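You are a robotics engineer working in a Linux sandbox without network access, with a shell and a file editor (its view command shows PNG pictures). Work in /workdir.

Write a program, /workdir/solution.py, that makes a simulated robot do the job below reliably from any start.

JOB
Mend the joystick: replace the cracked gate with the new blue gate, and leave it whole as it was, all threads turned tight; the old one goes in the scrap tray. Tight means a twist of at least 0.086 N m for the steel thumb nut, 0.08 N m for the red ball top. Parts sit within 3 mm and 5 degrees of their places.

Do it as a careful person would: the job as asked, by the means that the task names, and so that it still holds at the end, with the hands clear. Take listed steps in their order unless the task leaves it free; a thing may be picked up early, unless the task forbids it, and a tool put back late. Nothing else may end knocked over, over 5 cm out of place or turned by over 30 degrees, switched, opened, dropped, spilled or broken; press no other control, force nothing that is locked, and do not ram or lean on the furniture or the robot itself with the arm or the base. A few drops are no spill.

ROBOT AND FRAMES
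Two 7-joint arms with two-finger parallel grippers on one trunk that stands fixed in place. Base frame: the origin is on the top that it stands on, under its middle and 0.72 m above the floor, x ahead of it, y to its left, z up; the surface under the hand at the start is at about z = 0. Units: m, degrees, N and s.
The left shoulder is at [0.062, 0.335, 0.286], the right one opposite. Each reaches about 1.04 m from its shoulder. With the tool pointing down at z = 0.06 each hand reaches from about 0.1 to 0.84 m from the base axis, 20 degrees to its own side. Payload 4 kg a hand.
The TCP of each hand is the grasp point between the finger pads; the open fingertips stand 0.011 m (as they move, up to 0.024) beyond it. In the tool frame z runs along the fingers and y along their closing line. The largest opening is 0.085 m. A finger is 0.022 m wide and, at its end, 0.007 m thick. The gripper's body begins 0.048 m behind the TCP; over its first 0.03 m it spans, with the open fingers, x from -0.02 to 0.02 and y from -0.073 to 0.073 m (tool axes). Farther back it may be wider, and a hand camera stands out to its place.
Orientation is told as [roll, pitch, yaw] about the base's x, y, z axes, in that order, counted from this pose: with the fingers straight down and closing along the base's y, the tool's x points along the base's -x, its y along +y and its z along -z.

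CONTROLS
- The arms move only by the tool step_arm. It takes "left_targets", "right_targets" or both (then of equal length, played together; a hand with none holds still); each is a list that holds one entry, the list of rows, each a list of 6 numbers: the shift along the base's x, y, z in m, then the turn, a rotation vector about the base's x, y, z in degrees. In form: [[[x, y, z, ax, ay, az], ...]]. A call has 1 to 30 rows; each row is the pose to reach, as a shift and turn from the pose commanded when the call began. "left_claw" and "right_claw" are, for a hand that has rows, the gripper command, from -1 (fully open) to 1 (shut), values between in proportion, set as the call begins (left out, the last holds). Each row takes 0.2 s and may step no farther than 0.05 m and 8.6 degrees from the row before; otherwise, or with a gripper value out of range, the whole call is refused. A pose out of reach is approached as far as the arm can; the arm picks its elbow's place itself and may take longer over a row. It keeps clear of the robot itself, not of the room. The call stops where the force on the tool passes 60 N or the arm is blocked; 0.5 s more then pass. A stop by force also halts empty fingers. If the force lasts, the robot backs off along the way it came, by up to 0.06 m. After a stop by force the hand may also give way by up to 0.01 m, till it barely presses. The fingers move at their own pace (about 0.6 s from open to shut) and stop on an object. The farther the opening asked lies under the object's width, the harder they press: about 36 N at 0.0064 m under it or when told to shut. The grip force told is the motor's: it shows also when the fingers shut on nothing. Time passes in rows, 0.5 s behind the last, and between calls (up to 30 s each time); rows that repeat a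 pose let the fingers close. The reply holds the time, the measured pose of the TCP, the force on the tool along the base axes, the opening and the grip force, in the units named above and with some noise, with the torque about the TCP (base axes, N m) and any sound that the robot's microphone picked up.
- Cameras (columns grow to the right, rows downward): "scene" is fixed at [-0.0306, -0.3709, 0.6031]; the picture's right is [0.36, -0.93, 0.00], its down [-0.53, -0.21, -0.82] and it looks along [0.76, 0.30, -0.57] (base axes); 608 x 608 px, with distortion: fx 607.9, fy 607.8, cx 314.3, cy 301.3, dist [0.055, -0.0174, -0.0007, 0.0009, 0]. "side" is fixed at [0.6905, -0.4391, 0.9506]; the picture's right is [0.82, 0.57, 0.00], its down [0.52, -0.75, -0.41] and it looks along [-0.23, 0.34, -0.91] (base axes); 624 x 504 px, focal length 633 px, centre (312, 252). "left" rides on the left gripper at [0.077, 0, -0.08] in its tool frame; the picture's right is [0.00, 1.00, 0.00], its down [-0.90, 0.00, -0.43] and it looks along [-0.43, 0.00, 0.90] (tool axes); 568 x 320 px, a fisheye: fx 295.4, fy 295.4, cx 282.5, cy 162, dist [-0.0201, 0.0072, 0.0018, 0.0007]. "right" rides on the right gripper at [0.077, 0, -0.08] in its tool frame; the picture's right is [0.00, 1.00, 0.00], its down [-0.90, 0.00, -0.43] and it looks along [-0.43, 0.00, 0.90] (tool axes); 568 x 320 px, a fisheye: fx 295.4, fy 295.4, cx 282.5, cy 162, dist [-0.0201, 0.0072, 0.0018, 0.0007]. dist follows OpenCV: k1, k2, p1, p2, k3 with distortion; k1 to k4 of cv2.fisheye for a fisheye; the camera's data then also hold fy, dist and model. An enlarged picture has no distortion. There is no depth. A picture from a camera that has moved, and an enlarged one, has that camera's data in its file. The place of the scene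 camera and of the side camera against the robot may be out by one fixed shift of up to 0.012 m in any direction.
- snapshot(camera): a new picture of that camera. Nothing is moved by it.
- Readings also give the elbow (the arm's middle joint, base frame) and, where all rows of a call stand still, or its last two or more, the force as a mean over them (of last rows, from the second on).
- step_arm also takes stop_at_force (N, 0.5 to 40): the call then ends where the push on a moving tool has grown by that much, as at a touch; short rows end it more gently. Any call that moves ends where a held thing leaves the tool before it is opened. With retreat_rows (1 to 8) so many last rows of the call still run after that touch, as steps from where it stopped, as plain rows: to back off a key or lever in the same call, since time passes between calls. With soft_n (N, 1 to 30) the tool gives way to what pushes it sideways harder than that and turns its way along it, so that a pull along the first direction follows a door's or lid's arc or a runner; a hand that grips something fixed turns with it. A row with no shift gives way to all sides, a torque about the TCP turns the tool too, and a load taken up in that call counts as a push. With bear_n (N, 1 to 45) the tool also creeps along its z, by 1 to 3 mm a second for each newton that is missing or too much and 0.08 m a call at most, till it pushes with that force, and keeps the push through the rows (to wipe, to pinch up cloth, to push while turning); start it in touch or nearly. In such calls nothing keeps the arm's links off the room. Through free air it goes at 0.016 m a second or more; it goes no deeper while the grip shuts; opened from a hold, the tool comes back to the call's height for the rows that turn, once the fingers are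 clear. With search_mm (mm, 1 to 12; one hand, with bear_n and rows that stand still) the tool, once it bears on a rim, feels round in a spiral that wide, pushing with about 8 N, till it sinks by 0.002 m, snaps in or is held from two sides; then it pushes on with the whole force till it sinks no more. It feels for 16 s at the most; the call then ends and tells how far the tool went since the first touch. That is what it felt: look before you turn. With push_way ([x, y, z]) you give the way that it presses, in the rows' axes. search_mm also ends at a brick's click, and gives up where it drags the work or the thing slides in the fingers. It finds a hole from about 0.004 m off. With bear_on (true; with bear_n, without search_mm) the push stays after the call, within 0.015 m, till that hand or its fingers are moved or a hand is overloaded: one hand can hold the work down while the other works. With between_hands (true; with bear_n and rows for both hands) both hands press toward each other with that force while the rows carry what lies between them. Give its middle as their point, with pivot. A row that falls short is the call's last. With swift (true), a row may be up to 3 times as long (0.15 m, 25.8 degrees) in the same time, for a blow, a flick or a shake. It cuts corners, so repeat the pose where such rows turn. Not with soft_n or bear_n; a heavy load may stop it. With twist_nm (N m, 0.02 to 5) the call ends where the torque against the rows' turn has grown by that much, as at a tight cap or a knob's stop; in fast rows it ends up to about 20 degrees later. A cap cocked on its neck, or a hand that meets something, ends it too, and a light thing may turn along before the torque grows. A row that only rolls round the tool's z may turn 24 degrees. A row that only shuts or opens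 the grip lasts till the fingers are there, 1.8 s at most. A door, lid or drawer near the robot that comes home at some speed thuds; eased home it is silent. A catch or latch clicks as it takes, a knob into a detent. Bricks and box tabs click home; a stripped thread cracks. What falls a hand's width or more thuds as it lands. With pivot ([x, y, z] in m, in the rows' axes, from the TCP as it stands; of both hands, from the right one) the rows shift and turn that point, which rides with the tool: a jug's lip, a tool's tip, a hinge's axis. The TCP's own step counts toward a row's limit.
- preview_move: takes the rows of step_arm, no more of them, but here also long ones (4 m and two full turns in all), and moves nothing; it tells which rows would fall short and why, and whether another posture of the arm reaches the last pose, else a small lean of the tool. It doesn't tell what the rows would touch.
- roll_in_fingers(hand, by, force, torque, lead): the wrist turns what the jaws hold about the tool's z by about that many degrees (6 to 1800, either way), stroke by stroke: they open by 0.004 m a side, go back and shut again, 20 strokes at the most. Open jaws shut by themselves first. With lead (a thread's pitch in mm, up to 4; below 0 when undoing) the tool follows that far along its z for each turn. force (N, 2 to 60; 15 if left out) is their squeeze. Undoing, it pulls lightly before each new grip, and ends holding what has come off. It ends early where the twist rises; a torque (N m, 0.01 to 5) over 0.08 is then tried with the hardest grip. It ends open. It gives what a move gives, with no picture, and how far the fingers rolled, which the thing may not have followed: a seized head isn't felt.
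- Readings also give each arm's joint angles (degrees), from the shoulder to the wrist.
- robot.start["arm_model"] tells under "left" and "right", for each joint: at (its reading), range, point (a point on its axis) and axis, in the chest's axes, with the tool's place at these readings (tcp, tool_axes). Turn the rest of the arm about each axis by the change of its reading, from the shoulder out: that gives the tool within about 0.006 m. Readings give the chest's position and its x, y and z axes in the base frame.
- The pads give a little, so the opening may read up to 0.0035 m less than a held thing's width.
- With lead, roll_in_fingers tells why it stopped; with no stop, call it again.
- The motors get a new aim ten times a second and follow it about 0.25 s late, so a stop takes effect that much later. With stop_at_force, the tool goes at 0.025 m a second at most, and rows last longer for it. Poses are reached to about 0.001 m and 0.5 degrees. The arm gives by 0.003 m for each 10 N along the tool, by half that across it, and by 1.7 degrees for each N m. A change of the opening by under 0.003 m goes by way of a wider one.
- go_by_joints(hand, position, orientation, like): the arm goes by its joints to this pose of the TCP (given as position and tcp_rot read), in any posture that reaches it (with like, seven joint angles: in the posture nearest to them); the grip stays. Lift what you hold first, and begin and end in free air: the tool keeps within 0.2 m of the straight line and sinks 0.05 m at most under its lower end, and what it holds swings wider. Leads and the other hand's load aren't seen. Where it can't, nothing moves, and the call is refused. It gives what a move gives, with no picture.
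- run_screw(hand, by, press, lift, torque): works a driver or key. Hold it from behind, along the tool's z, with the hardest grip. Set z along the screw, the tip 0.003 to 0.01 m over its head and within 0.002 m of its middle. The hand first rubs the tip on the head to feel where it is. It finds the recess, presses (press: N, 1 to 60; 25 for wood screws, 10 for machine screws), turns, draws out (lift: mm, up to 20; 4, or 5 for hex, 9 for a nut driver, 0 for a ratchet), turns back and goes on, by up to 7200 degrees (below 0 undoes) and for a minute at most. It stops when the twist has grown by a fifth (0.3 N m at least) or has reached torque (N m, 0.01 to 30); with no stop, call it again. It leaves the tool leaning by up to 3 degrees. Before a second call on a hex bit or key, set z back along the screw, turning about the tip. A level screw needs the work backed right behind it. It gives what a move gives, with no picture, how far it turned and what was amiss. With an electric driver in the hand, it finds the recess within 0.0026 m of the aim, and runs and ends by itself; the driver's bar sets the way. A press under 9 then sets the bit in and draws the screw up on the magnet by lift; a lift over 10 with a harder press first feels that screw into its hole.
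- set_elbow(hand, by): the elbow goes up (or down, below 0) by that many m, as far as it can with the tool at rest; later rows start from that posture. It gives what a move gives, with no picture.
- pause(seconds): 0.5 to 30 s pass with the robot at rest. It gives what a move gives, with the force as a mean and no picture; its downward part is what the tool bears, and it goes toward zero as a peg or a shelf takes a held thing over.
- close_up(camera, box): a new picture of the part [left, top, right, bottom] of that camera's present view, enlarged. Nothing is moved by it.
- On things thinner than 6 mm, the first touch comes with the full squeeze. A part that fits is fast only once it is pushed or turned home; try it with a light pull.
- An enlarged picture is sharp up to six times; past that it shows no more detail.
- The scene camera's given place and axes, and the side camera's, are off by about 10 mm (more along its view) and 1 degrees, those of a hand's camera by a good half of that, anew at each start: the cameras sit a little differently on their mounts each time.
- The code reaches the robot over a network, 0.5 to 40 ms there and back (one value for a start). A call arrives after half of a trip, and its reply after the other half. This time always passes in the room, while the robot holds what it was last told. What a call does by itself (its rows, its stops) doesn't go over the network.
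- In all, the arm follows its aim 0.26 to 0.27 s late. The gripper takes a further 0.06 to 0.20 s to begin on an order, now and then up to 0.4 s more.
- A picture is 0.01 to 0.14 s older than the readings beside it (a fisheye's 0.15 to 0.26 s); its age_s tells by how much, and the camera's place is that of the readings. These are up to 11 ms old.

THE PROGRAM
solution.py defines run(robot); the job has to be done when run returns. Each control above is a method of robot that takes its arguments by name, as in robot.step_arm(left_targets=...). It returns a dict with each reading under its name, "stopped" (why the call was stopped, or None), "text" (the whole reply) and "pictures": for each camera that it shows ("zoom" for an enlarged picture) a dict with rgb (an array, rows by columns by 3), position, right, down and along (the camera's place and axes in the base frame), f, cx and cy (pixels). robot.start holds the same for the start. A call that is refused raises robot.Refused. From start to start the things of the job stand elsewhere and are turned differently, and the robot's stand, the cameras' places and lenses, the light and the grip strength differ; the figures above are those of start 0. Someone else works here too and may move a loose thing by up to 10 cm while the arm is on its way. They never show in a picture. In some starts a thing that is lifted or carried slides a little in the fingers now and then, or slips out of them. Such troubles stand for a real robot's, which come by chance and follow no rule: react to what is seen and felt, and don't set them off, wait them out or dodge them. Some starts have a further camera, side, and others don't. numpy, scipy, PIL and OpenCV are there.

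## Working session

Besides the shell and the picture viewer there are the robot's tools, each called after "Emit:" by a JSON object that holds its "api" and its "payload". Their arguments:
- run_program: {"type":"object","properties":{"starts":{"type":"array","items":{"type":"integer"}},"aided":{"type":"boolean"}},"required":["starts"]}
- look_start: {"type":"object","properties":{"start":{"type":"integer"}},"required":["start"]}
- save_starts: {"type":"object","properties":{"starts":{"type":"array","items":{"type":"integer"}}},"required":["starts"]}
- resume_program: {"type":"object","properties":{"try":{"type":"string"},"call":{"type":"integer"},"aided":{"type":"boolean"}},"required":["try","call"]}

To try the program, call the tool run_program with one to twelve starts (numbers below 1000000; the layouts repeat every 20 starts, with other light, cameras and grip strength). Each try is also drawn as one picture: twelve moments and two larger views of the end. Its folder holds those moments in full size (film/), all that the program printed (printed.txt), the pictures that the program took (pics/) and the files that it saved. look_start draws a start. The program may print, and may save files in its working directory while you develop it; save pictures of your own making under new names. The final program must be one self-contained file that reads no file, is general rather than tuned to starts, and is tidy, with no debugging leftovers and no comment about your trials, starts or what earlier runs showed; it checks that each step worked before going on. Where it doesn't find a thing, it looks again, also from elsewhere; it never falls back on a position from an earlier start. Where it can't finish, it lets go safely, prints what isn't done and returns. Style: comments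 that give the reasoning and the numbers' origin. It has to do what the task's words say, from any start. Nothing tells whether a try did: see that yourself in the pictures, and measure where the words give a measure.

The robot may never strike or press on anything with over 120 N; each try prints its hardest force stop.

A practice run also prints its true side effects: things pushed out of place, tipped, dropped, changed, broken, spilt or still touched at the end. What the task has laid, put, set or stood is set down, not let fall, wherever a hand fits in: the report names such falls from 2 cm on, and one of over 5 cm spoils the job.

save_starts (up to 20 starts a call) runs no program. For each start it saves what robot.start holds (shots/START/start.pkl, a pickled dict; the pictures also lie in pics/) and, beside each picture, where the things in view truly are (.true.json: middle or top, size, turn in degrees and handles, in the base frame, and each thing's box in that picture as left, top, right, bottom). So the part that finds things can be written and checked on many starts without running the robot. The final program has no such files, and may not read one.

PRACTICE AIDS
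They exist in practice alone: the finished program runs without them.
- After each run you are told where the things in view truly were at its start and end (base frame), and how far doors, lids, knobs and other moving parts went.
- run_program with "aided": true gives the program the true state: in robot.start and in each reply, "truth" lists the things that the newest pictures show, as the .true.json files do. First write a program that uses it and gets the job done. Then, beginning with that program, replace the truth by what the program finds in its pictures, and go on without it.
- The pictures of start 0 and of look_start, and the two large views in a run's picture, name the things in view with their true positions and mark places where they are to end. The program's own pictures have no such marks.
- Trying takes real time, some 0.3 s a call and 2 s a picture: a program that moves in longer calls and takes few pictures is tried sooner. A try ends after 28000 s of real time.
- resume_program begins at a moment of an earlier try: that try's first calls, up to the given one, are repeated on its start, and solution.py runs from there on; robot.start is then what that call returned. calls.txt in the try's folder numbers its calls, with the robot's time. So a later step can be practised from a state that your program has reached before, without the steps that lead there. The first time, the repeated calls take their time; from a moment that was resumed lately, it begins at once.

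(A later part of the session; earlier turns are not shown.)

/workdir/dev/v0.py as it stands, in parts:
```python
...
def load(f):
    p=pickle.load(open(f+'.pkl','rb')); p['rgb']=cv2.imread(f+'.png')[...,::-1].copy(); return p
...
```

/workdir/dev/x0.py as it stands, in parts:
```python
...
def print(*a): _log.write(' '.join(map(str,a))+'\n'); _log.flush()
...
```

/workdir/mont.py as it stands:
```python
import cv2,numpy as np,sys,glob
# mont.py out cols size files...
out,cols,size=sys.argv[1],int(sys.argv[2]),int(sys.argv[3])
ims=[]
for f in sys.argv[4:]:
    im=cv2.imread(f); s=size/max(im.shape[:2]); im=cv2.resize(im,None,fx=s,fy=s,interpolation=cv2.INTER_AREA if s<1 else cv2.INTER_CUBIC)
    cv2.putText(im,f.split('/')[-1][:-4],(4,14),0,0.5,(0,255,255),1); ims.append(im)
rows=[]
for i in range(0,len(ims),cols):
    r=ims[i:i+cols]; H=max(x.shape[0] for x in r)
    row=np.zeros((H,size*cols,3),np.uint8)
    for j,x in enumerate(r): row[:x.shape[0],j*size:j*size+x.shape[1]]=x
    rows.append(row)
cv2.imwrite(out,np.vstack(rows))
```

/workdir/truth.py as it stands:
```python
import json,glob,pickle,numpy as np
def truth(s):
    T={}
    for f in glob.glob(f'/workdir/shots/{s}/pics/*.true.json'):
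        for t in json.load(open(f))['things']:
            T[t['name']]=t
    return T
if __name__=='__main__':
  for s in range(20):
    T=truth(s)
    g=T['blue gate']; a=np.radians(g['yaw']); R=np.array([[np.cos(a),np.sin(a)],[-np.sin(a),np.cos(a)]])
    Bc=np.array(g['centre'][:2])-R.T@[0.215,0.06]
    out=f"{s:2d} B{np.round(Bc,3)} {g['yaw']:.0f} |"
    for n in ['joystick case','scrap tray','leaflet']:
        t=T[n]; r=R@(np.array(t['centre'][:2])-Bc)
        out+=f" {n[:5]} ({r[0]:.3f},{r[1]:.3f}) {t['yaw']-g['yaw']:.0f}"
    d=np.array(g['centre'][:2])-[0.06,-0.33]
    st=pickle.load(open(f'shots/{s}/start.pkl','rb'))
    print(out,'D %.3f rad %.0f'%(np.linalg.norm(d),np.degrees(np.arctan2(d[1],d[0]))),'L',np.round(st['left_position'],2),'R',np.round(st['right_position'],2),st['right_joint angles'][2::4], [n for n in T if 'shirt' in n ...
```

```bash
cd /workdir && python3 -c "
import json
for c in ['scene','side','right']:
    d=json.load(open(f'shots/0/pics/000_{c}.true.json'))
    print(c)
    for t in d['things']: print('  ',t)
" | cut -c1-400; python3 truth.py; ls runs/011_start21 runs/010_start21 runs/007_start0; nproc
```

```text
scene
   {'name': 'joystick case', 'centre': [0.663, -0.158, 0.05], 'size': [0.27, 0.16, 0.085], 'yaw': 1.0, 'tilt': 0, 'foot_top_z': [0.007, 0.092], 'box': [262, 261, 417, 406]}
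   {'name': 'blue gate', 'centre': [0.864, -0.127, 0.02], 'size': [0.054, 0.1, 0.01], 'yaw': 5.0, 'tilt': 0, 'foot_top_z': [0.015, 0.025], 'box': [333, 247, 395, 273]}
   {'name': 'clear gate cover', 'centre': [0.595, -0.16, 0.05], 'size': [0.058, 0.106, 0.006], 'yaw': 1.0, 'tilt': 0, 'foot_top_z': [0.047, 0.053], 'box': [289, 322, 374, 365]}
   {'name': 'white dust sleeve', 'centre': [0.595, -0.16, 0.067], 'size': [0.032, 0.032, 0.028], 'yaw': 1.0, 'tilt': 0, 'foot_top_z': [0.053, 0.081], 'box': [320, 327, 344, 348]}
   {'name': 'steel thumb nut', 'centre': [0.595, -0.2, 0.059], 'size': [0.02, 0.019, 0.012], 'yaw': 1.0, 'tilt': 0, 'foot_top_z': [0.053, 0.065], 'box': [353, 336, 367, 350]}
   {'name': 'steel thumb nut', 'centre': [0.594, -0.12, 0.059], 'size': [0.02, 0.019, 0.012], 'yaw': 1.0, 'tilt': 0, 'foot_top_z': [0.053, 0.065], 'box': [298, 324, 312, 338]}
   {'name': 'red ball top', 'centre': [0.595, -0.16, 0.099], 'size': [0.035, 0.035, 0.032], 'yaw': 1.0, 'tilt': 0, 'foot_top_z': [0.083, 0.115], 'box': [319, 301, 345, 327]}
   {'name': 'cracked gate', 'centre': [0.595, -0.16, 0.042], 'size': [0.054, 0.1, 0.01], 'yaw': 1.0, 'tilt': 0, 'foot_top_z': [0.037, 0.047], 'box': [291, 327, 372, 369]}
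   {'name': 'scrap', 'top': [0.427, -0.185, 0.011], 'size': [0.092, 0.132], 'yaw': 5.0}
   {'name': 'leaflet', 'centre': [0.57, 0.162, 0.133], 'size': [0.42, 0.193, 0.265], 'yaw': -13.0, 'tilt': 0, 'foot_top_z': [0.0, 0.265], 'box': [-1, 116, 262, 444]}
   {'name': 'scrap tray', 'centre': [0.427, -0.185, 0.02], 'size': [0.1, 0.14, 0.025], 'yaw': 5.0, 'tilt': 0, 'foot_top_z': [0.007, 0.032], 'box': [236, 404, 371, 502]}
   {'name': 'orange t-shirt', 'centre': [0.181, 0.008, 0.028], 'corners': [[0.304, 0.022, 0.016], [0.225, 0.115, 0.019], [0.077, 0.007, 0.023], [0.152, -0.109, 0.012]], 'top_z': 0.094, 'box': [-3, 473, 144, 619]}
   {'name': 'joystick repair board', 'centre': [0.655, -0.205, 0.008], 'size': [0.6, 0.3, 0.015], 'yaw': 5.0, 'tilt': 0, 'foot_top_z': [0.0, 0.015], 'box': [196, 238, 488, 548]}
side
   {'name': 'joystick case', 'centre': [0.663, -0.158, 0.05], 'size': [0.27, 0.16, 0.085], 'yaw': 1.0, 'tilt': 0, 'foot_top_z': [0.007, 0.092], 'box': [299, 260, 510, 448]}
   {'name': 'blue gate', 'centre': [0.864, -0.127, 0.02], 'size': [0.054, 0.1, 0.01], 'yaw': 5.0, 'tilt': 0, 'foot_top_z': [0.015, 0.025], 'box': [501, 372, 563, 452]}
   {'name': 'clear gate cover', 'centre': [0.595, -0.16, 0.05], 'size': [0.058, 0.106, 0.006], 'yaw': 1.0, 'tilt': 0, 'foot_top_z': [0.047, 0.053], 'box': [329, 283, 400, 361]}
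   {'name': 'white dust sleeve', 'centre': [0.595, -0.16, 0.067], 'size': [0.032, 0.032, 0.028], 'yaw': 1.0, 'tilt': 0, 'foot_top_z': [0.053, 0.081], 'box': [354, 315, 376, 331]}
   {'name': 'steel thumb nut', 'centre': [0.595, -0.2, 0.059], 'size': [0.02, 0.019, 0.012], 'yaw': 1.0, 'tilt': 0, 'foot_top_z': [0.053, 0.065], 'box': [344, 334, 358, 349]}
   {'name': 'steel thumb nut', 'centre': [0.594, -0.12, 0.059], 'size': [0.02, 0.019, 0.012], 'yaw': 1.0, 'tilt': 0, 'foot_top_z': [0.053, 0.065], 'box': [373, 291, 386, 305]}
   {'name': 'red ball top', 'centre': [0.595, -0.16, 0.099], 'size': [0.035, 0.035, 0.032], 'yaw': 1.0, 'tilt': 0, 'foot_top_z': [0.083, 0.115], 'box': [355, 299, 380, 323]}
   {'name': 'cracked gate', 'centre': [0.595, -0.16, 0.042], 'size': [0.054, 0.1, 0.01], 'yaw': 1.0, 'tilt': 0, 'foot_top_z': [0.037, 0.047], 'box': [331, 288, 397, 360]}
   {'name': 'scrap', 'top': [0.427, -0.185, 0.011], 'size': [0.092, 0.132], 'yaw': 5.0}
   {'name': 'leaflet', 'centre': [0.57, 0.162, 0.133], 'size': [0.42, 0.193, 0.265], 'yaw': -13.0, 'tilt': 0, 'foot_top_z': [0.0, 0.265], 'box': [327, 0, 624, 294]}
   {'name': 'scrap tray', 'centre': [0.427, -0.185, 0.02], 'size': [0.1, 0.14, 0.025], 'yaw': 5.0, 'tilt': 0, 'foot_top_z': [0.007, 0.032], 'box': [214, 232, 313, 335]}
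   {'name': 'orange t-shirt', 'centre': [0.181, 0.008, 0.028], 'corners': [[0.304, 0.022, 0.016], [0.225, 0.115, 0.019], [0.077, 0.007, 0.023], [0.152, -0.109, 0.012]], 'top_z': 0.094, 'box': [190, 72, 283, 172]}
   {'name': 'joystick repair board', 'centre': [0.655, -0.205, 0.008], 'size': [0.6, 0.3, 0.015], 'yaw': 5.0, 'tilt': 0, 'foot_top_z': [0.0, 0.015], 'box': [158, 212, 605, 504]}
right
   {'name': 'joystick case', 'centre': [0.663, -0.158, 0.05], 'size': [0.27, 0.16, 0.085], 'yaw': 1.0, 'tilt': 0, 'foot_top_z': [0.007, 0.092], 'box': [312, 129, 420, 273]}
   {'name': 'blue gate', 'centre': [0.864, -0.127, 0.02], 'size': [0.054, 0.1, 0.01], 'yaw': 5.0, 'tilt': 0, 'foot_top_z': [0.015, 0.025], 'box': [337, 269, 382, 293]}
   {'name': 'clear gate cover', 'centre': [0.595, -0.16, 0.05], 'size': [0.058, 0.106, 0.006], 'yaw': 1.0, 'tilt': 0, 'foot_top_z': [0.047, 0.053], 'box': [334, 162, 403, 198]}
   {'name': 'white dust sleeve', 'centre': [0.595, -0.16, 0.067], 'size': [0.032, 0.032, 0.028], 'yaw': 1.0, 'tilt': 0, 'foot_top_z': [0.053, 0.081], 'box': [360, 172, 380, 190]}
   {'name': 'steel thumb nut', 'centre': [0.595, -0.2, 0.059], 'size': [0.02, 0.019, 0.012], 'yaw': 1.0, 'tilt': 0, 'foot_top_z': [0.053, 0.065], 'box': [338, 178, 352, 192]}
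   {'name': 'steel thumb nut', 'centre': [0.594, -0.12, 0.059], 'size': [0.02, 0.019, 0.012], 'yaw': 1.0, 'tilt': 0, 'foot_top_z': [0.053, 0.065], 'box': [388, 176, 402, 190]}
   {'name': 'red ball top', 'centre': [0.595, -0.16, 0.099], 'size': [0.035, 0.035, 0.032], 'yaw': 1.0, 'tilt': 0, 'foot_top_z': [0.083, 0.115], 'box': [365, 183, 390, 207]}
   {'name': 'cracked gate', 'centre': [0.595, -0.16, 0.042], 'size': [0.054, 0.1, 0.01], 'yaw': 1.0, 'tilt': 0, 'foot_top_z': [0.037, 0.047], 'box': [336, 161, 400, 194]}
   {'name': 'scrap', 'top': [0.427, -0.185, 0.011], 'size': [0.092, 0.132], 'yaw': 5.0}
   {'name': 'leaflet', 'centre': [0.57, 0.162, 0.133], 'size': [0.42, 0.193, 0.265], 'yaw': -13.0, 'tilt': 0, 'foot_top_z': [0.0, 0.265], 'box': [412, 18, 607, 361]}
   {'name': 'scrap tray', 'centre': [0.427, -0.185, 0.02], 'size': [0.1, 0.14, 0.025], 'yaw': 5.0, 'tilt': 0, 'foot_top_z': [0.007, 0.032], 'box': [307, 27, 411, 109]}
   {'name': 'orange t-shirt', 'centre': [0.181, 0.008, 0.028], 'corners': [[0.304, 0.022, 0.016], [0.225, 0.115, 0.019], [0.077, 0.007, 0.023], [0.152, -0.109, 0.012]], 'top_z': 0.094, 'box': [386, -143, 560, 36]}
   {'name': 'joystick repair board', 'centre': [0.655, -0.205, 0.008], 'size': [0.6, 0.3, 0.015], 'yaw': 5.0, 'tilt': 0, 'foot_top_z': [0.0, 0.015], 'box': [223, 9, 423, 305]}
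 0 B[ 0.655 -0.206] 5 | joyst (0.012,0.047) -4 scrap (-0.225,0.040) 0 leafl (-0.053,0.374) -18 D 0.829 rad 14 L [0.45 0.08 0.33] R [ 0.46 -0.3   0.35] [-81.6, 144.6] 2
 1 B[ 0.625 -0.192] 6 | joyst (0.021,0.027) 7 scrap (-0.225,0.043) 0 leafl (0.129,0.309) -9 D 0.804 rad 16 L [0.45 0.07 0.37] R [ 0.46 -0.39  0.37] [64.1, -153.4] 2
 2 B[ 0.697 -0.201] 1 | joyst (-0.020,0.008) -3 scrap (-0.225,0.041) 0 leafl (0.000,0.353) 14 D 0.873 rad 13 L [0.54 0.07 0.31] R [ 0.42 -0.35  0.33] [77.2, 139.2] 2
 3 B[ 0.631 -0.205] 0 | joyst (-0.002,-0.036) 5 scrap (-0.225,0.038) 0 leafl (-0.106,0.350) 3 D 0.807 rad 13 L [ 0.46 -0.02  0.37] R [ 0.45 -0.43  0.36] [79.2, -140.1] 2
 4 B[ 0.651 -0.201] -1 | joyst (0.002,0.008) -3 scrap (-0.225,0.039) 0 leafl (0.029,0.389) 12 D 0.828 rad 13 L [0.46 0.06 0.37] R [ 0.42 -0.4   0.33] [66.9, -154.1] 2
 5 B[ 0.659 -0.195] 1 | joyst (-0.002,0.039) -3 scrap (-0.225,0.038) 0 leafl (-0.041,0.339) 12 D 0.837 rad 14 L [0.54 0.06 0.31] R [ 0.49 -0.47  0.34] [63.9, -138.8] 1
 6 B[ 0.667 -0.199] 0 | joyst (-0.013,0.042) 2 scrap (-0.225,0.037) 0 leafl (-0.023,0.377) 10 D 0.844 rad 13 L [0.45 0.09 0.27] R [ 0.44 -0.33  0.32] [-92.8, 139.0] 2
 7 B[ 0.625 -0.195] 3 | joyst (0.013,-0.030) -11 scrap (-0.225,0.040) 0 leafl (0.010,0.355) -12 D 0.804 rad 15 L [0.54 0.01 0.3 ] R [ 0.26 -0.75  0.26] [-8.7, -119.1] 1
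 8 B[ 0.623 -0.199] -1 | joyst (-0.008,0.049) 1 scrap (-0.225,0.037) 0 leafl (-0.070,0.345) 11 D 0.801 rad 13 L [0.54 0.09 0.27] R [ 0.43 -0.34  0.3 ] [78.3, 135.7] 2
 9 B[ 0.651 -0.198] -1 | joyst (-0.000,0.029) 0 scrap (-0.225,0.037) 0 leafl (-0.005,0.377) -1 D 0.829 rad 13 L [0.54 0.08 0.3 ] R [ 0.37 -0.27  0.33] [71.7, 130.4] 1
10 B[ 0.662 -0.164] 12 | joyst (0.019,-0.032) 9 scrap (-0.224,0.038) 0 leafl (0.096,0.334) -7 D 0.844 rad 19 L [0.46 0.07 0.37] R [ 0.38 -0.39  0.32] [66.8, 138.4] 1
11 B[ 0.669 -0.193] 3 | joyst (0.014,0.013) 4 scrap (-0.225,0.040) 0 leafl (0.012,0.357) -18 D 0.847 rad 14 L [0.46 0.02 0.37] R [ 0.45 -0.39  0.26] [82.3, -136.1] 2
12 B[ 0.646 -0.159] 10 | joyst (0.013,-0.010) 18 scrap (-0.225,0.040) 0 leafl (0.070,0.337) -10 D 0.831 rad 19 L [0.46 0.   0.37] R [ 0.36 -0.29  0.36] [65.8, 132.8] 2
13 B[ 0.642 -0.189] 2 | joyst (-0.008,0.005) 2 scrap (-0.225,0.036) 0 leafl (-0.028,0.339) -20 D 0.822 rad 15 L [0.46 0.05 0.37] R [ 0.41 -0.36  0.32] [75.2, 139.3] 2
14 B[ 0.635 -0.182] 4 | joyst (0.030,-0.032) -4 scrap (0.041,0.171) 114 leafl (0.060,0.360) -4 D 0.816 rad 16 L [0.45 0.09 0.29] R [ 0.38 -0.26  0.35] [76.0, 131.4] 2
15 B[ 0.64  -0.181] 5 | joyst (0.025,-0.013) 6 scrap (-0.225,0.043) 0 leafl (0.072,0.345) 12 D 0.821 rad 16 L [0.46 0.03 0.37] R [ 0.34 -0.31  0.36] [62.9, 147.4] 1
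16 B[ 0.683 -0.193] 6 | joyst (-0.015,-0.002) 2 scrap (-0.225,0.042) 0 leafl (0.042,0.332) -9 D 0.859 rad 15 L [0.46 0.02 0.37] R [ 0.46 -0.36  0.27] [61.2, -155.1] 2
17 B[ 0.656 -0.193] 4 | joyst (0.025,-0.010) 12 scrap (-0.224,0.043) 0 leafl (-0.052,0.358) -17 D 0.833 rad 15 L [0.46 0.   0.37] R [ 0.4  -0.37  0.34] [74.0, 144.1] 1
18 B[ 0.63  -0.213] 2 | joyst (0.009,-0.030) -10 scrap (-0.225,0.040) 0 leafl (0.051,0.334) 16 D 0.804 rad 13 L [ 0.46 -0.04  0.37] R [ 0.42 -0.46  0.32] [53.4, -146.7] 2
19 B[ 0.633 -0.191] 3 | joyst (0.004,0.020) 4 scrap (-0.225,0.040) 0 leafl (0.066,0.309) 4 D 0.813 rad 15 L [0.46 0.01 0.37] R [ 0.52 -0.47  0.26] [50.0, -141.7] 2
runs/007_start0:
a1.png
a2.png
a3.png
a4.png
calls.txt
film
film.png
n0.png
n1.png
pics
printed.txt
solution.py

runs/010_start21:
calls.txt
film
film.png
log.txt
o0.pkl
o0.png
o1.pkl
o1.png
pics
printed.txt
s0.pkl
s0.png
s1.pkl
s1.png
s2.pkl
s2.png
s3.pkl
s3.png
s4.pkl
s4.png
solution.py
z0.pkl
z0.png
z1.pkl
z1.png
z2.pkl
z2.png
z3.pkl
z3.png
z4.pkl
z4.png

runs/011_start21:
calls.txt
film
film.png
log.txt
p001_o.pkl
p001_o.png
p002_s.pkl
p002_s.png
p003_z.pkl
p003_z.png
p004_s.pkl
p004_s.png
p005_z.pkl
p005_z.png
p006_s.pkl
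p006_s.png
p007_z.pkl
p007_z.png
p008_s.pkl
p008_s.png
p009_z.pkl
p009_z.png
p010_s.pkl
p010_s.png
p011_z.pkl
p011_z.png
p012_s.pkl
p012_s.png
p013_z.pkl
p013_z.png
pics
printed.txt
solution.py
2
```

View /workdir/start0/pics/000_side.png

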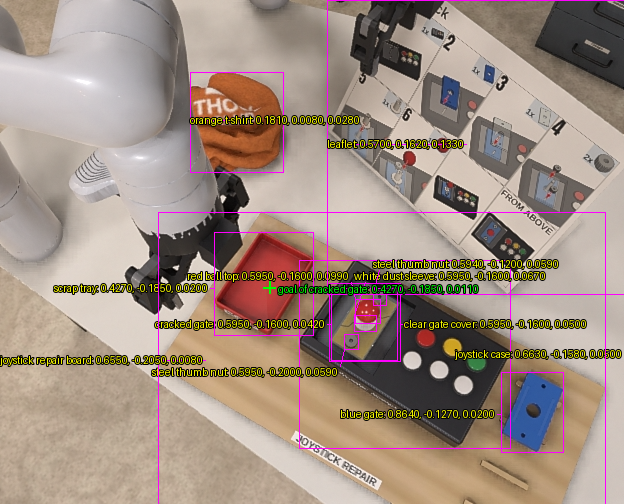

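View /workdir/shots/0/pics/000_scene.png

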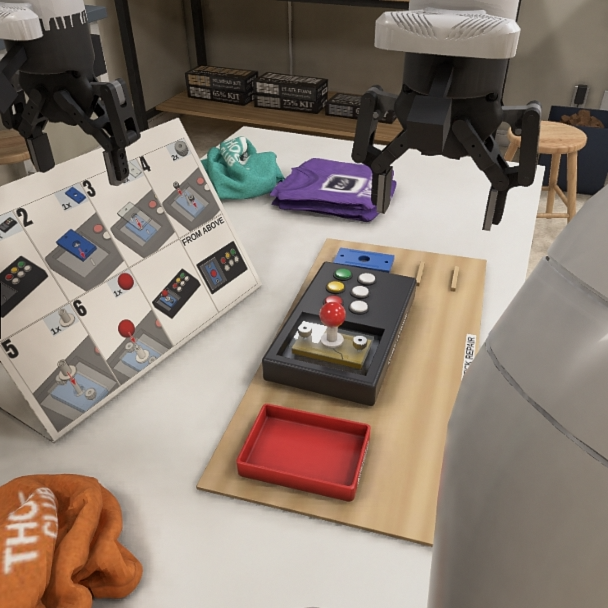

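```bash
cd /workdir && python3 mont.py pics/m1.png 2 800 runs/011_start21/p001_o.png runs/011_start34/p001_o.png runs/011_start21/p002_s.png runs/011_start21/p004_s.png runs/011_start21/p006_s.png runs/011_start21/p010_s.png; python3 mont.py pics/m2.png 3 540 runs/007_start0/{a1,a2,a3,a4,n0,n1}.png; cat runs/007_start0/solution.py | sed -n '60,200p'
```

```text
        show(r,name)
        if not r['stopped'] and r['right_mean force'][2]>-2.5:
            r=h.go(h.cp+[0,0,0.03],step=0.002,stop_at_force=5,tag='lift')
            if not r['stopped']: return
        h.grip(d+0.009)
        z+=0.001
        h.go([*xy,z])
        h.spin(320,per=23)
def put(h,xy,z,rpy,w):
    h.go([*h.cp[:2],0.15])
    h.go([*xy,0.15],rpy)
    h.go([*xy,z+0.01])
    h.go([*xy,z-0.008],step=0.002,stop_at_force=3,tag='down')
    h.grip(w)
    h.go([*xy,0.15])
def run(robot):
    h=H(robot)
    b=np.array(T(robot.start,'red ball top')[0]['centre']); yaw=T(robot.start,'joystick case')[0]['yaw']
    nuts=[np.array(t['centre']) for t in T(robot.start,'steel thumb nut')]
    r=h.go(b+[0.0,0,0.10],[0,0,-120])
    unscrew(h,b[:2],0.111,0.035,'ball')
    zoom(robot,'a1')
    h.spin(h.j7())
    put(h,[0.40,-0.32],0.035,[0,0,-90],0.05)
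    show(h.last,'ball')
    h.go([b[0],b[1],0.15],[0,0,-90+yaw],w=0.035)
    zoom(robot,'a2')
    h.go([b[0],b[1],0.088],step=0.015,stop_at_force=8)
    h.grip(0.008)
    h.go([b[0],b[1],0.15],step=0.005,stop_at_force=5)
    zoom(robot,'a3')
    put(h,[0.46,-0.32],0.042,[0,0,-90],0.03)
    show(h.last,'sleeve')
    for i,n in enumerate(nuts):
        unscrew(h,n[:2],0.080,0.02,'nut')
        zoom(robot,'n%d'%i)
        h.spin(h.j7())
        put(h,[0.52+0.05*i,-0.32],0.034,[0,0,-90],0.035)
        show(h.last,'nut')
    h.go([b[0],b[1],0.15],[0,0,-90+yaw],w=0.075)
    zoom(robot,'a4')
```

View /workdir/pics/m1.png

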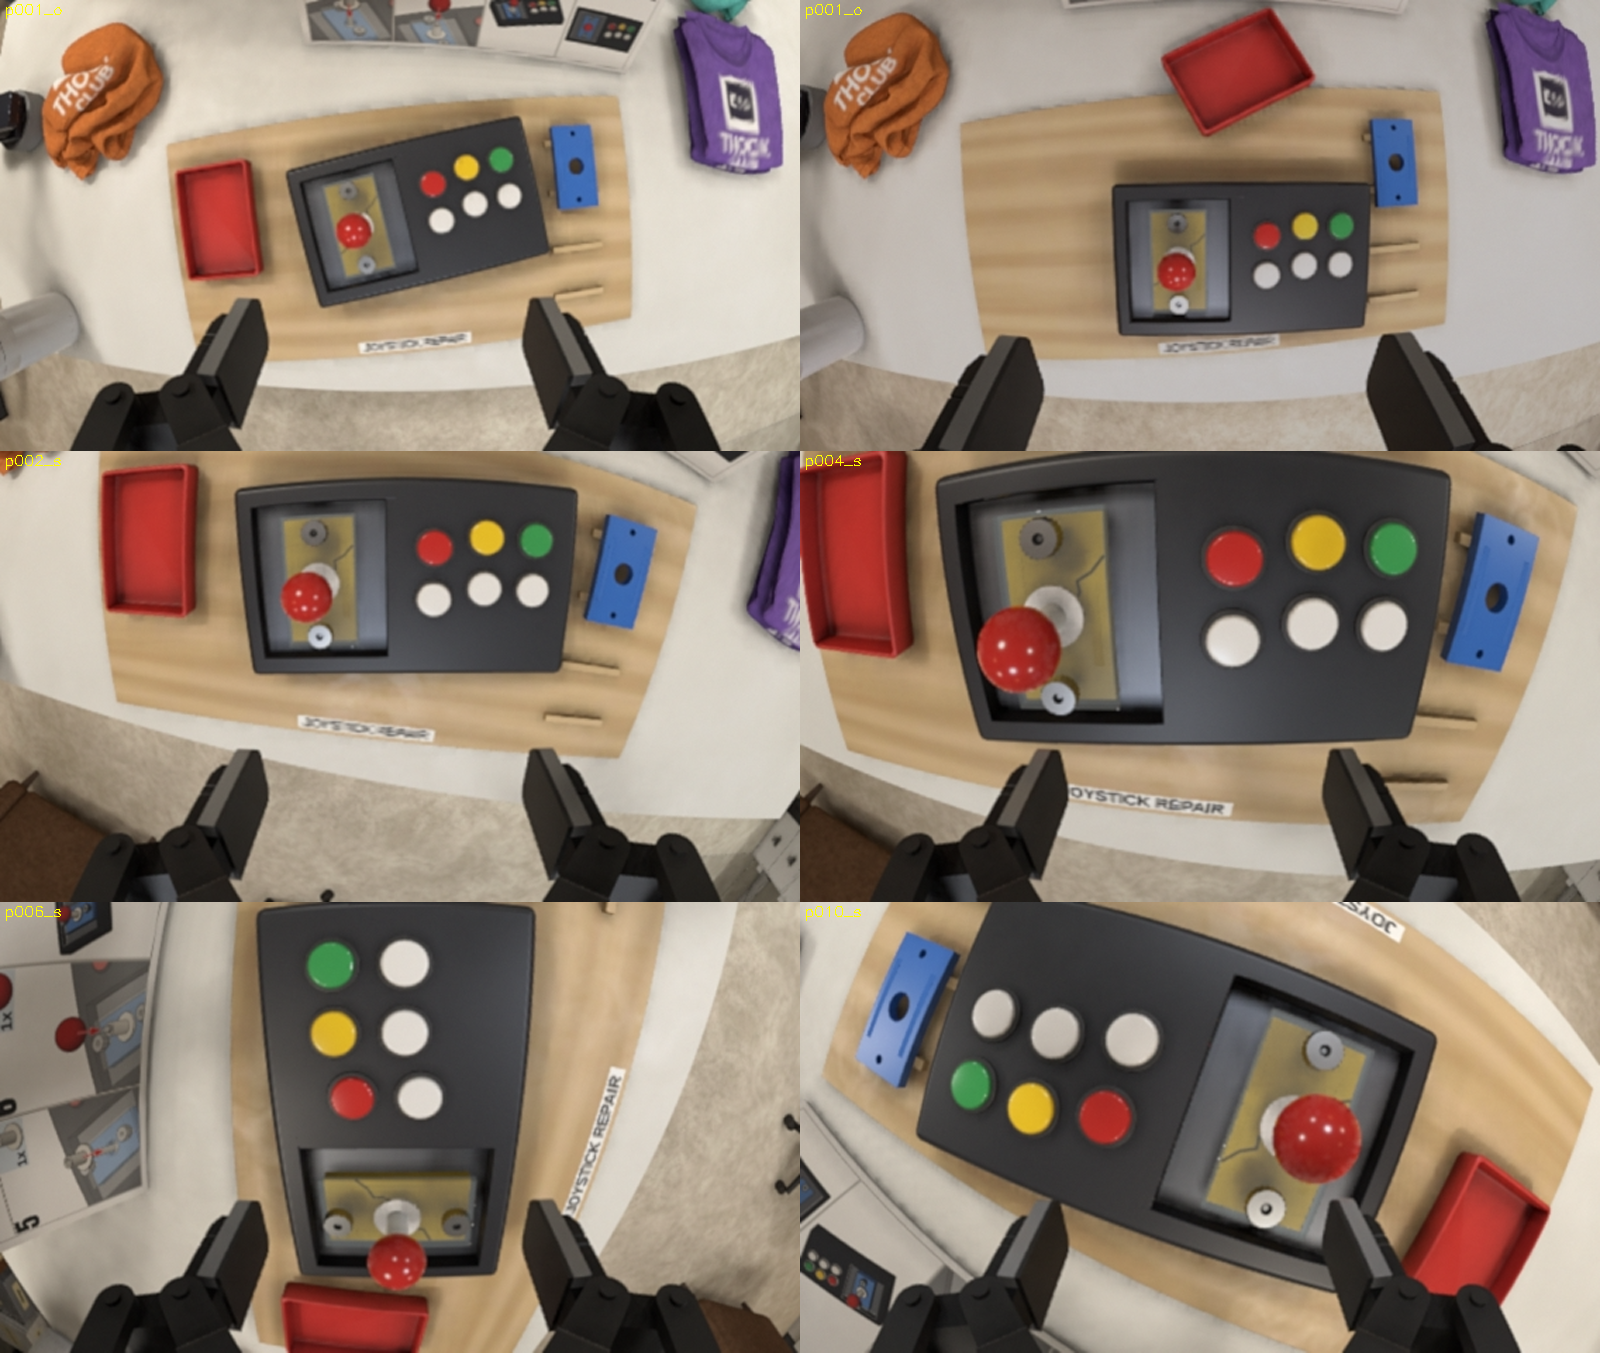

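View /workdir/pics/m2.png

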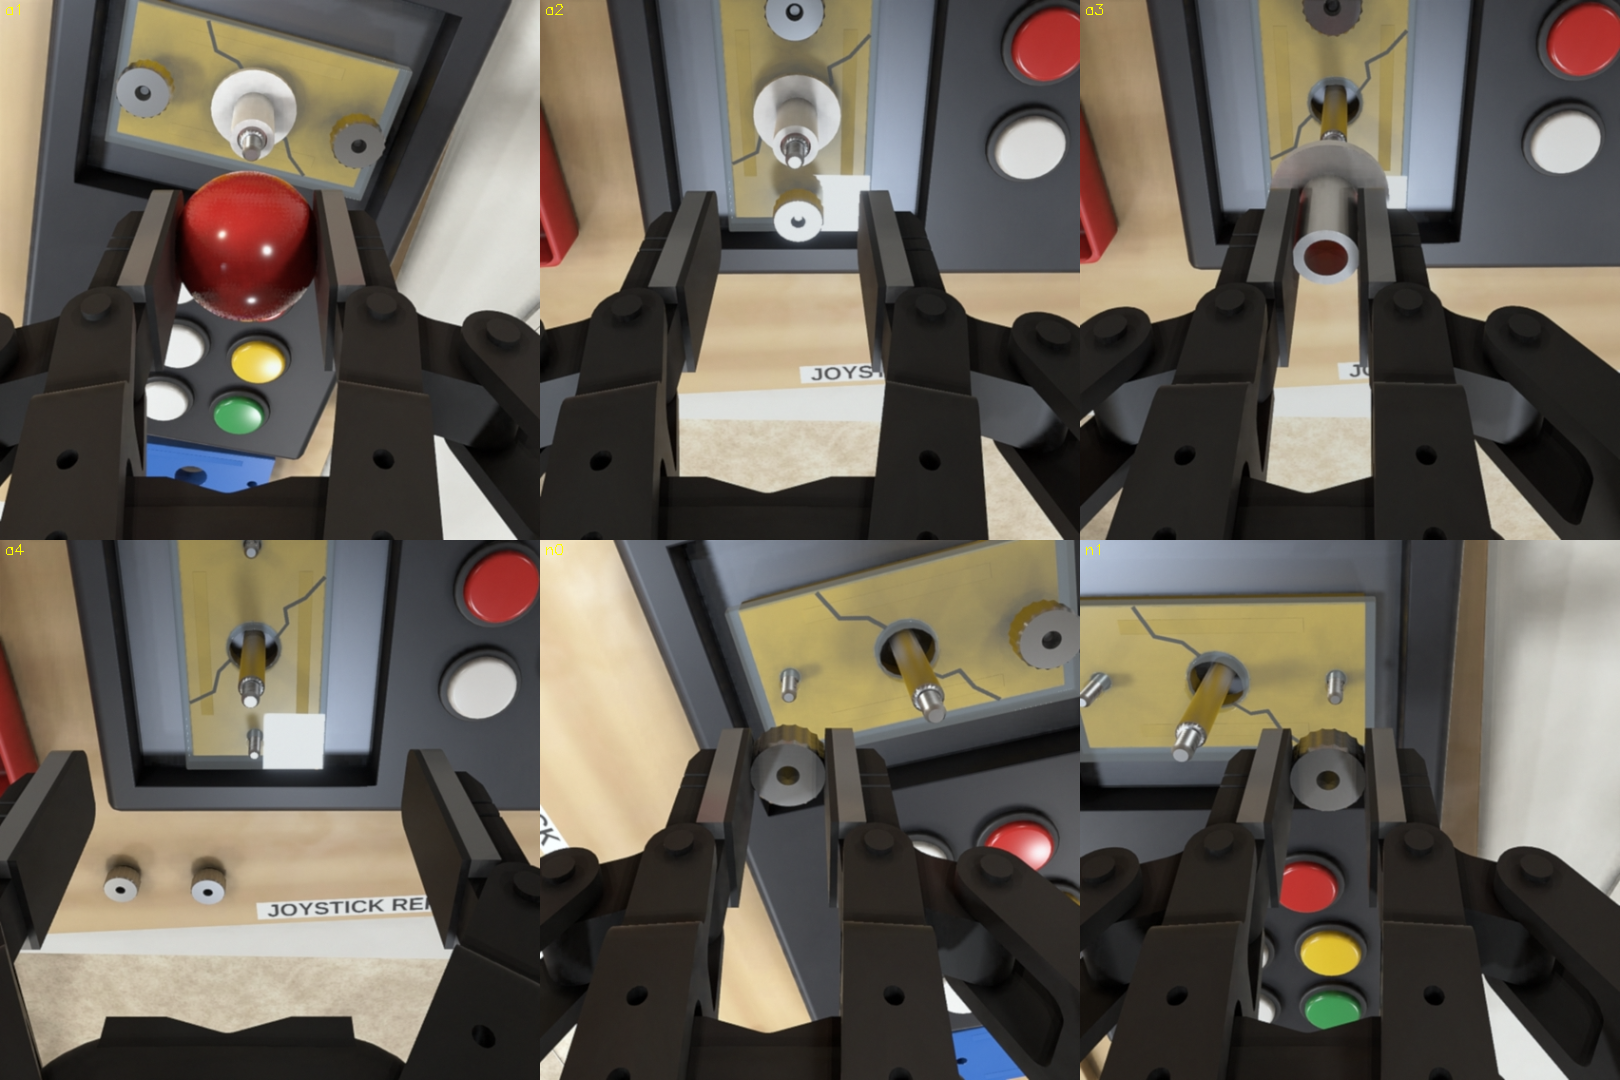

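```bash
cd /workdir && python3 mont.py pics/m1.png 4 480 $(for i in $(seq 0 19); do cp shots/$i/pics/000_right.png /tmp/r$i.png; echo /tmp/r$i.png; done); grep -n "spin" runs/007_start0/printed.txt | head -20 | cut -c1-260; tail -30 runs/007_start0/printed.txt | cut -c1-300
```

```text
3:spin t=7.6 p=[0.5946, -0.1599, 0.1483] r=[0.0, -0.1, 55.4] F=[-0.1, -0.4, -0.6] T=[-0.05, 0.0, 0.02] o=0.045 g=0.1  
7:spin t=16.0 p=[0.5954, -0.1594, 0.1116] r=[0.1, -0.2, 15.9] F=[1.9, 1.9, 1.4] T=[0.02, -0.06, 0.0] o=0.0342 g=36.5  
12:spin t=24.4 p=[0.5952, -0.16, 0.1135] r=[-0.2, 0.0, 55.7] F=[-0.1, -0.3, 0.7] T=[0.03, 0.03, 0.03] o=0.0443 g=0.0  
14:spin t=31.0 p=[0.5946, -0.1599, 0.1139] r=[0.1, 0.0, 16.2] F=[-6.5, -0.6, 5.8] T=[-0.05, 0.05, 0.0] o=0.0348 g=35.2  
20:spin t=40.9 p=[0.5963, -0.1603, 0.1125] r=[0.0, -0.4, 55.7] F=[1.1, 0.3, -0.3] T=[0.02, 0.03, -0.02] o=0.045 g=0.1  
22:spin t=47.3 p=[0.5954, -0.1596, 0.1129] r=[0.0, -0.4, 15.9] F=[-2.9, 2.3, 0.5] T=[-0.06, 0.0, -0.05] o=0.0336 g=36.2  
27:spin t=55.7 p=[0.5958, -0.1609, 0.1149] r=[-0.4, 0.0, 55.6] F=[0.1, -0.5, 0.1] T=[0.02, 0.06, 0.02] o=0.044 g=0.0  
29:spin t=62.0 p=[0.5942, -0.1601, 0.1155] r=[0.3, 0.0, 16.4] F=[-5.9, 2.5, 2.3] T=[0.04, 0.03, 0.01] o=0.0343 g=35.5  
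34:spin t=70.7 p=[0.5954, -0.1604, 0.116] r=[0.0, -0.3, 56.2] F=[-0.4, -0.8, -0.7] T=[0.04, -0.02, 0.0] o=0.0444 g=0.1  
36:spin t=77.0 p=[0.595, -0.1598, 0.1168] r=[0.0, 0.0, 16.5] F=[-2.1, 0.8, 2.5] T=[-0.03, 0.03, -0.02] o=0.0348 g=36.2  
41:spin t=86.0 p=[0.5946, -0.1605, 0.1157] r=[-0.3, 0.0, 56.0] F=[0.4, 0.3, 0.1] T=[-0.02, 0.0, -0.01] o=0.0444 g=0.0  
43:spin t=92.8 p=[0.5943, -0.16, 0.1169] r=[-0.1, -0.1, 16.3] F=[-1.2, 1.0, -0.7] T=[0.07, 0.05, 0.02] o=0.0333 g=35.5  
48:spin t=101.7 p=[0.595, -0.16, 0.1173] r=[-0.3, -0.1, 56.1] F=[-0.1, -0.1, 0.7] T=[0.02, -0.02, 0.05] o=0.044 g=0.1  
50:spin t=107.7 p=[0.595, -0.1604, 0.1178] r=[0.2, -0.2, 16.9] F=[-4.3, 2.9, 2.7] T=[0.04, 0.05, 0.01] o=0.0345 g=36.3  
54:spin t=115.8 p=[0.5945, -0.159, 0.1513] r=[0.2, 0.2, -123.8] F=[0.2, -0.7, 0.1] T=[-0.02, 0.02, 0.0] o=0.0345 g=35.9  
74:spin t=150.0 p=[0.5958, -0.1994, 0.1503] r=[0.5, 0.1, 26.7] F=[0.6, -0.1, 0.0] T=[0.04, -0.03, 0.02] o=0.0305 g=0.0  
78:spin t=159.5 p=[0.5961, -0.2003, 0.0799] r=[0.3, -0.1, -13.2] F=[-0.8, -1.1, 0.6] T=[-0.16, -0.02, 0.0] o=0.0193 g=35.5  
84:spin t=167.5 p=[0.5951, -0.1991, 0.0807] r=[0.1, -0.3, 26.6] F=[-0.6, 0.1, 1.2] T=[-0.01, 0.03, -0.04] o=0.029 g=0.2  
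86:spin t=173.4 p=[0.5956, -0.2, 0.0813] r=[0.2, -0.3, -12.9] F=[-0.8, -2.7, 2.2] T=[-0.15, 0.01, -0.01] o=0.0191 g=35.5  
92:spin t=181.8 p=[0.5934, -0.1999, 0.0832] r=[0.1, 0.0, 26.7] F=[-0.4, -0.1, 0.0] T=[0.01, 0.01, -0.02] o=0.0292 g=0.1  
pull t=337.1 p=[0.5934, -0.1198, 0.0849] r=[0.0, -0.5, 0.9] F=[-1.9, 2.1, -1.1] T=[0.0, 0.03, -0.03] o=0.0188 g=35.9 stopped in row 4 (right hand): the force on the tool changed by as much as was asked; the commanded pose now lies on the row's line, as far along as the tool got stopped in row 4 (rig
   TRUE steel thumb nut [0.52, -0.32, 0.013] 16.0 0
   TRUE steel thumb nut [0.594, -0.12, 0.063] -180.0 0
grip t=339.0 p=[0.5939, -0.1199, 0.0847] r=[0.0, -0.5, 0.5] F=[-0.35, 0.24, -0.14] T=[0.0, -0.01, -0.02] o=0.0291 g=0.0  
 t=339.7 p=[0.5939, -0.1199, 0.0848] r=[0.0, -0.5, 0.5] F=[-0.4, -0.7, -0.2] T=[0.03, -0.01, 0.01] o=0.0291 g=0.0  
spin t=344.9 p=[0.5955, -0.1195, 0.0846] r=[-0.5, -0.6, 40.4] F=[-0.7, -0.4, -0.2] T=[0.01, 0.0, 0.01] o=0.0291 g=0.1  
grip t=346.1 p=[0.5951, -0.1189, 0.0845] r=[-0.4, -0.6, 40.5] F=[-1.15, 0.95, 0.57] T=[0.0, 0.01, -0.04] o=0.0191 g=35.9  
spin t=351.1 p=[0.5954, -0.1197, 0.085] r=[-0.3, -0.8, 0.5] F=[-0.7, -0.9, -0.8] T=[-0.11, -0.06, 0.02] o=0.0191 g=35.9  
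pull t=352.6 p=[0.5954, -0.1197, 0.0851] r=[-0.2, -0.8, 0.4] F=[-0.2, -1.0, -0.5] T=[-0.02, -0.02, 0.0] o=0.0191 g=35.3 stopped in row 5 (right hand): the force on the tool changed by as much as was asked; the commanded pose now lies on the row's line, as far along as the tool got stopped in row 5 (
   TRUE steel thumb nut [0.52, -0.32, 0.013] 16.0 0
   TRUE steel thumb nut [0.594, -0.12, 0.063] 143.0 0
grip t=353.5 p=[0.5944, -0.1199, 0.0853] r=[-0.2, -0.8, 0.4] F=[0.0, 0.0, -0.26] T=[0.03, -0.02, 0.0] o=0.0294 g=0.0  
 t=354.2 p=[0.5936, -0.1203, 0.0852] r=[-0.2, -0.8, 0.4] F=[-0.2, 0.2, -0.2] T=[-0.01, 0.03, 0.0] o=0.0294 g=0.0  
spin t=359.3 p=[0.5938, -0.1201, 0.0853] r=[-0.8, -0.2, 40.2] F=[0.3, 0.3, 0.0] T=[-0.04, 0.01, 0.02] o=0.0294 g=0.1  
grip t=360.8 p=[0.5929, -0.1203, 0.0852] r=[-0.6, -0.2, 40.4] F=[-0.56, 0.71, 0.17] T=[0.06, 0.07, -0.01] o=0.0191 g=36.2  
spin t=365.9 p=[0.5929, -0.1199, 0.0858] r=[0.0, -0.4, 1.1] F=[-2.4, 3.0, 2.6] T=[0.11, 0.12, -0.01] o=0.0191 g=36.2  
pull t=367.9 p=[0.593, -0.1205, 0.0885] r=[-0.1, -0.5, 0.9] F=[-1.85, 2.29, -0.66] T=[0.03, -0.01, -0.02] o=0.0191 g=35.7  
   TRUE steel thumb nut [0.52, -0.32, 0.013] 16.0 0
   TRUE steel thumb nut [0.594, -0.121, 0.066] 108.0 1
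lift t=371.4 p=[0.5928, -0.1207, 0.1196] r=[-0.2, -0.6, 0.7] F=[-0.7, 0.4, -0.2] T=[-0.01, -0.02, 0.0] o=0.0191 g=35.9  
spin t=373.5 p=[0.5935, -0.1206, 0.1196] r=[0.7, 0.5, -123.3] F=[-0.4, 1.1, 0.1] T=[0.01, 0.02, 0.01] o=0.0191 g=35.6  
 t=374.3 p=[0.5919, -0.1206, 0.1487] r=[0.7, 0.5, -123.1] F=[-0.9, -0.7, -0.7] T=[0.03, -0.02, 0.05] o=0.0191 g=35.8  
 t=376.2 p=[0.5673, -0.3192, 0.1515] r=[-0.1, 0.6, -90.0] F=[0.0, -0.1, 0.8] T=[-0.06, 0.0, 0.01] o=0.0191 g=35.8  
 t=377.5 p=[0.5663, -0.319, 0.044] r=[-0.1, 0.4, -90.2] F=[-0.8, -0.6, -0.2] T=[0.01, -0.03, 0.08] o=0.0191 g=35.8  
down t=379.2 p=[0.5687, -0.3209, 0.0355] r=[-0.1, 0.5, -90.2] F=[1.5, -0.6, 0.2] T=[-0.03, 0.02, -0.03] o=0.0191 g=35.9 stopped in row 6 (right hand): the force on the tool changed by as much as was asked; the commanded pose now lies on the row's line, as far along as the tool got stopped in row 6 (
grip t=380.2 p=[0.5696, -0.3204, 0.0351] r=[-0.2, 0.5, -90.2] F=[-0.26, 0.15, 0.01] T=[0.0, -0.01, 0.0] o=0.035 g=0.0  
 t=381.6 p=[0.5705, -0.3199, 0.1523] r=[-0.1, 0.5, -90.2] F=[-0.4, -0.4, -0.8] T=[-0.03, 0.02, 0.01] o=0.035 g=0.1  
   TRUE steel thumb nut [0.52, -0.32, 0.013] 16.0 0
   TRUE steel thumb nut [0.569, -0.321, 0.013] 17.0 0
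 t=383.4 p=[0.596, -0.159, 0.149] r=[0.0, -0.2, -88.8] F=[0.2, -0.2, -0.3] T=[0.0, 0.02, -0.02] o=0.0753 g=0.1  
```

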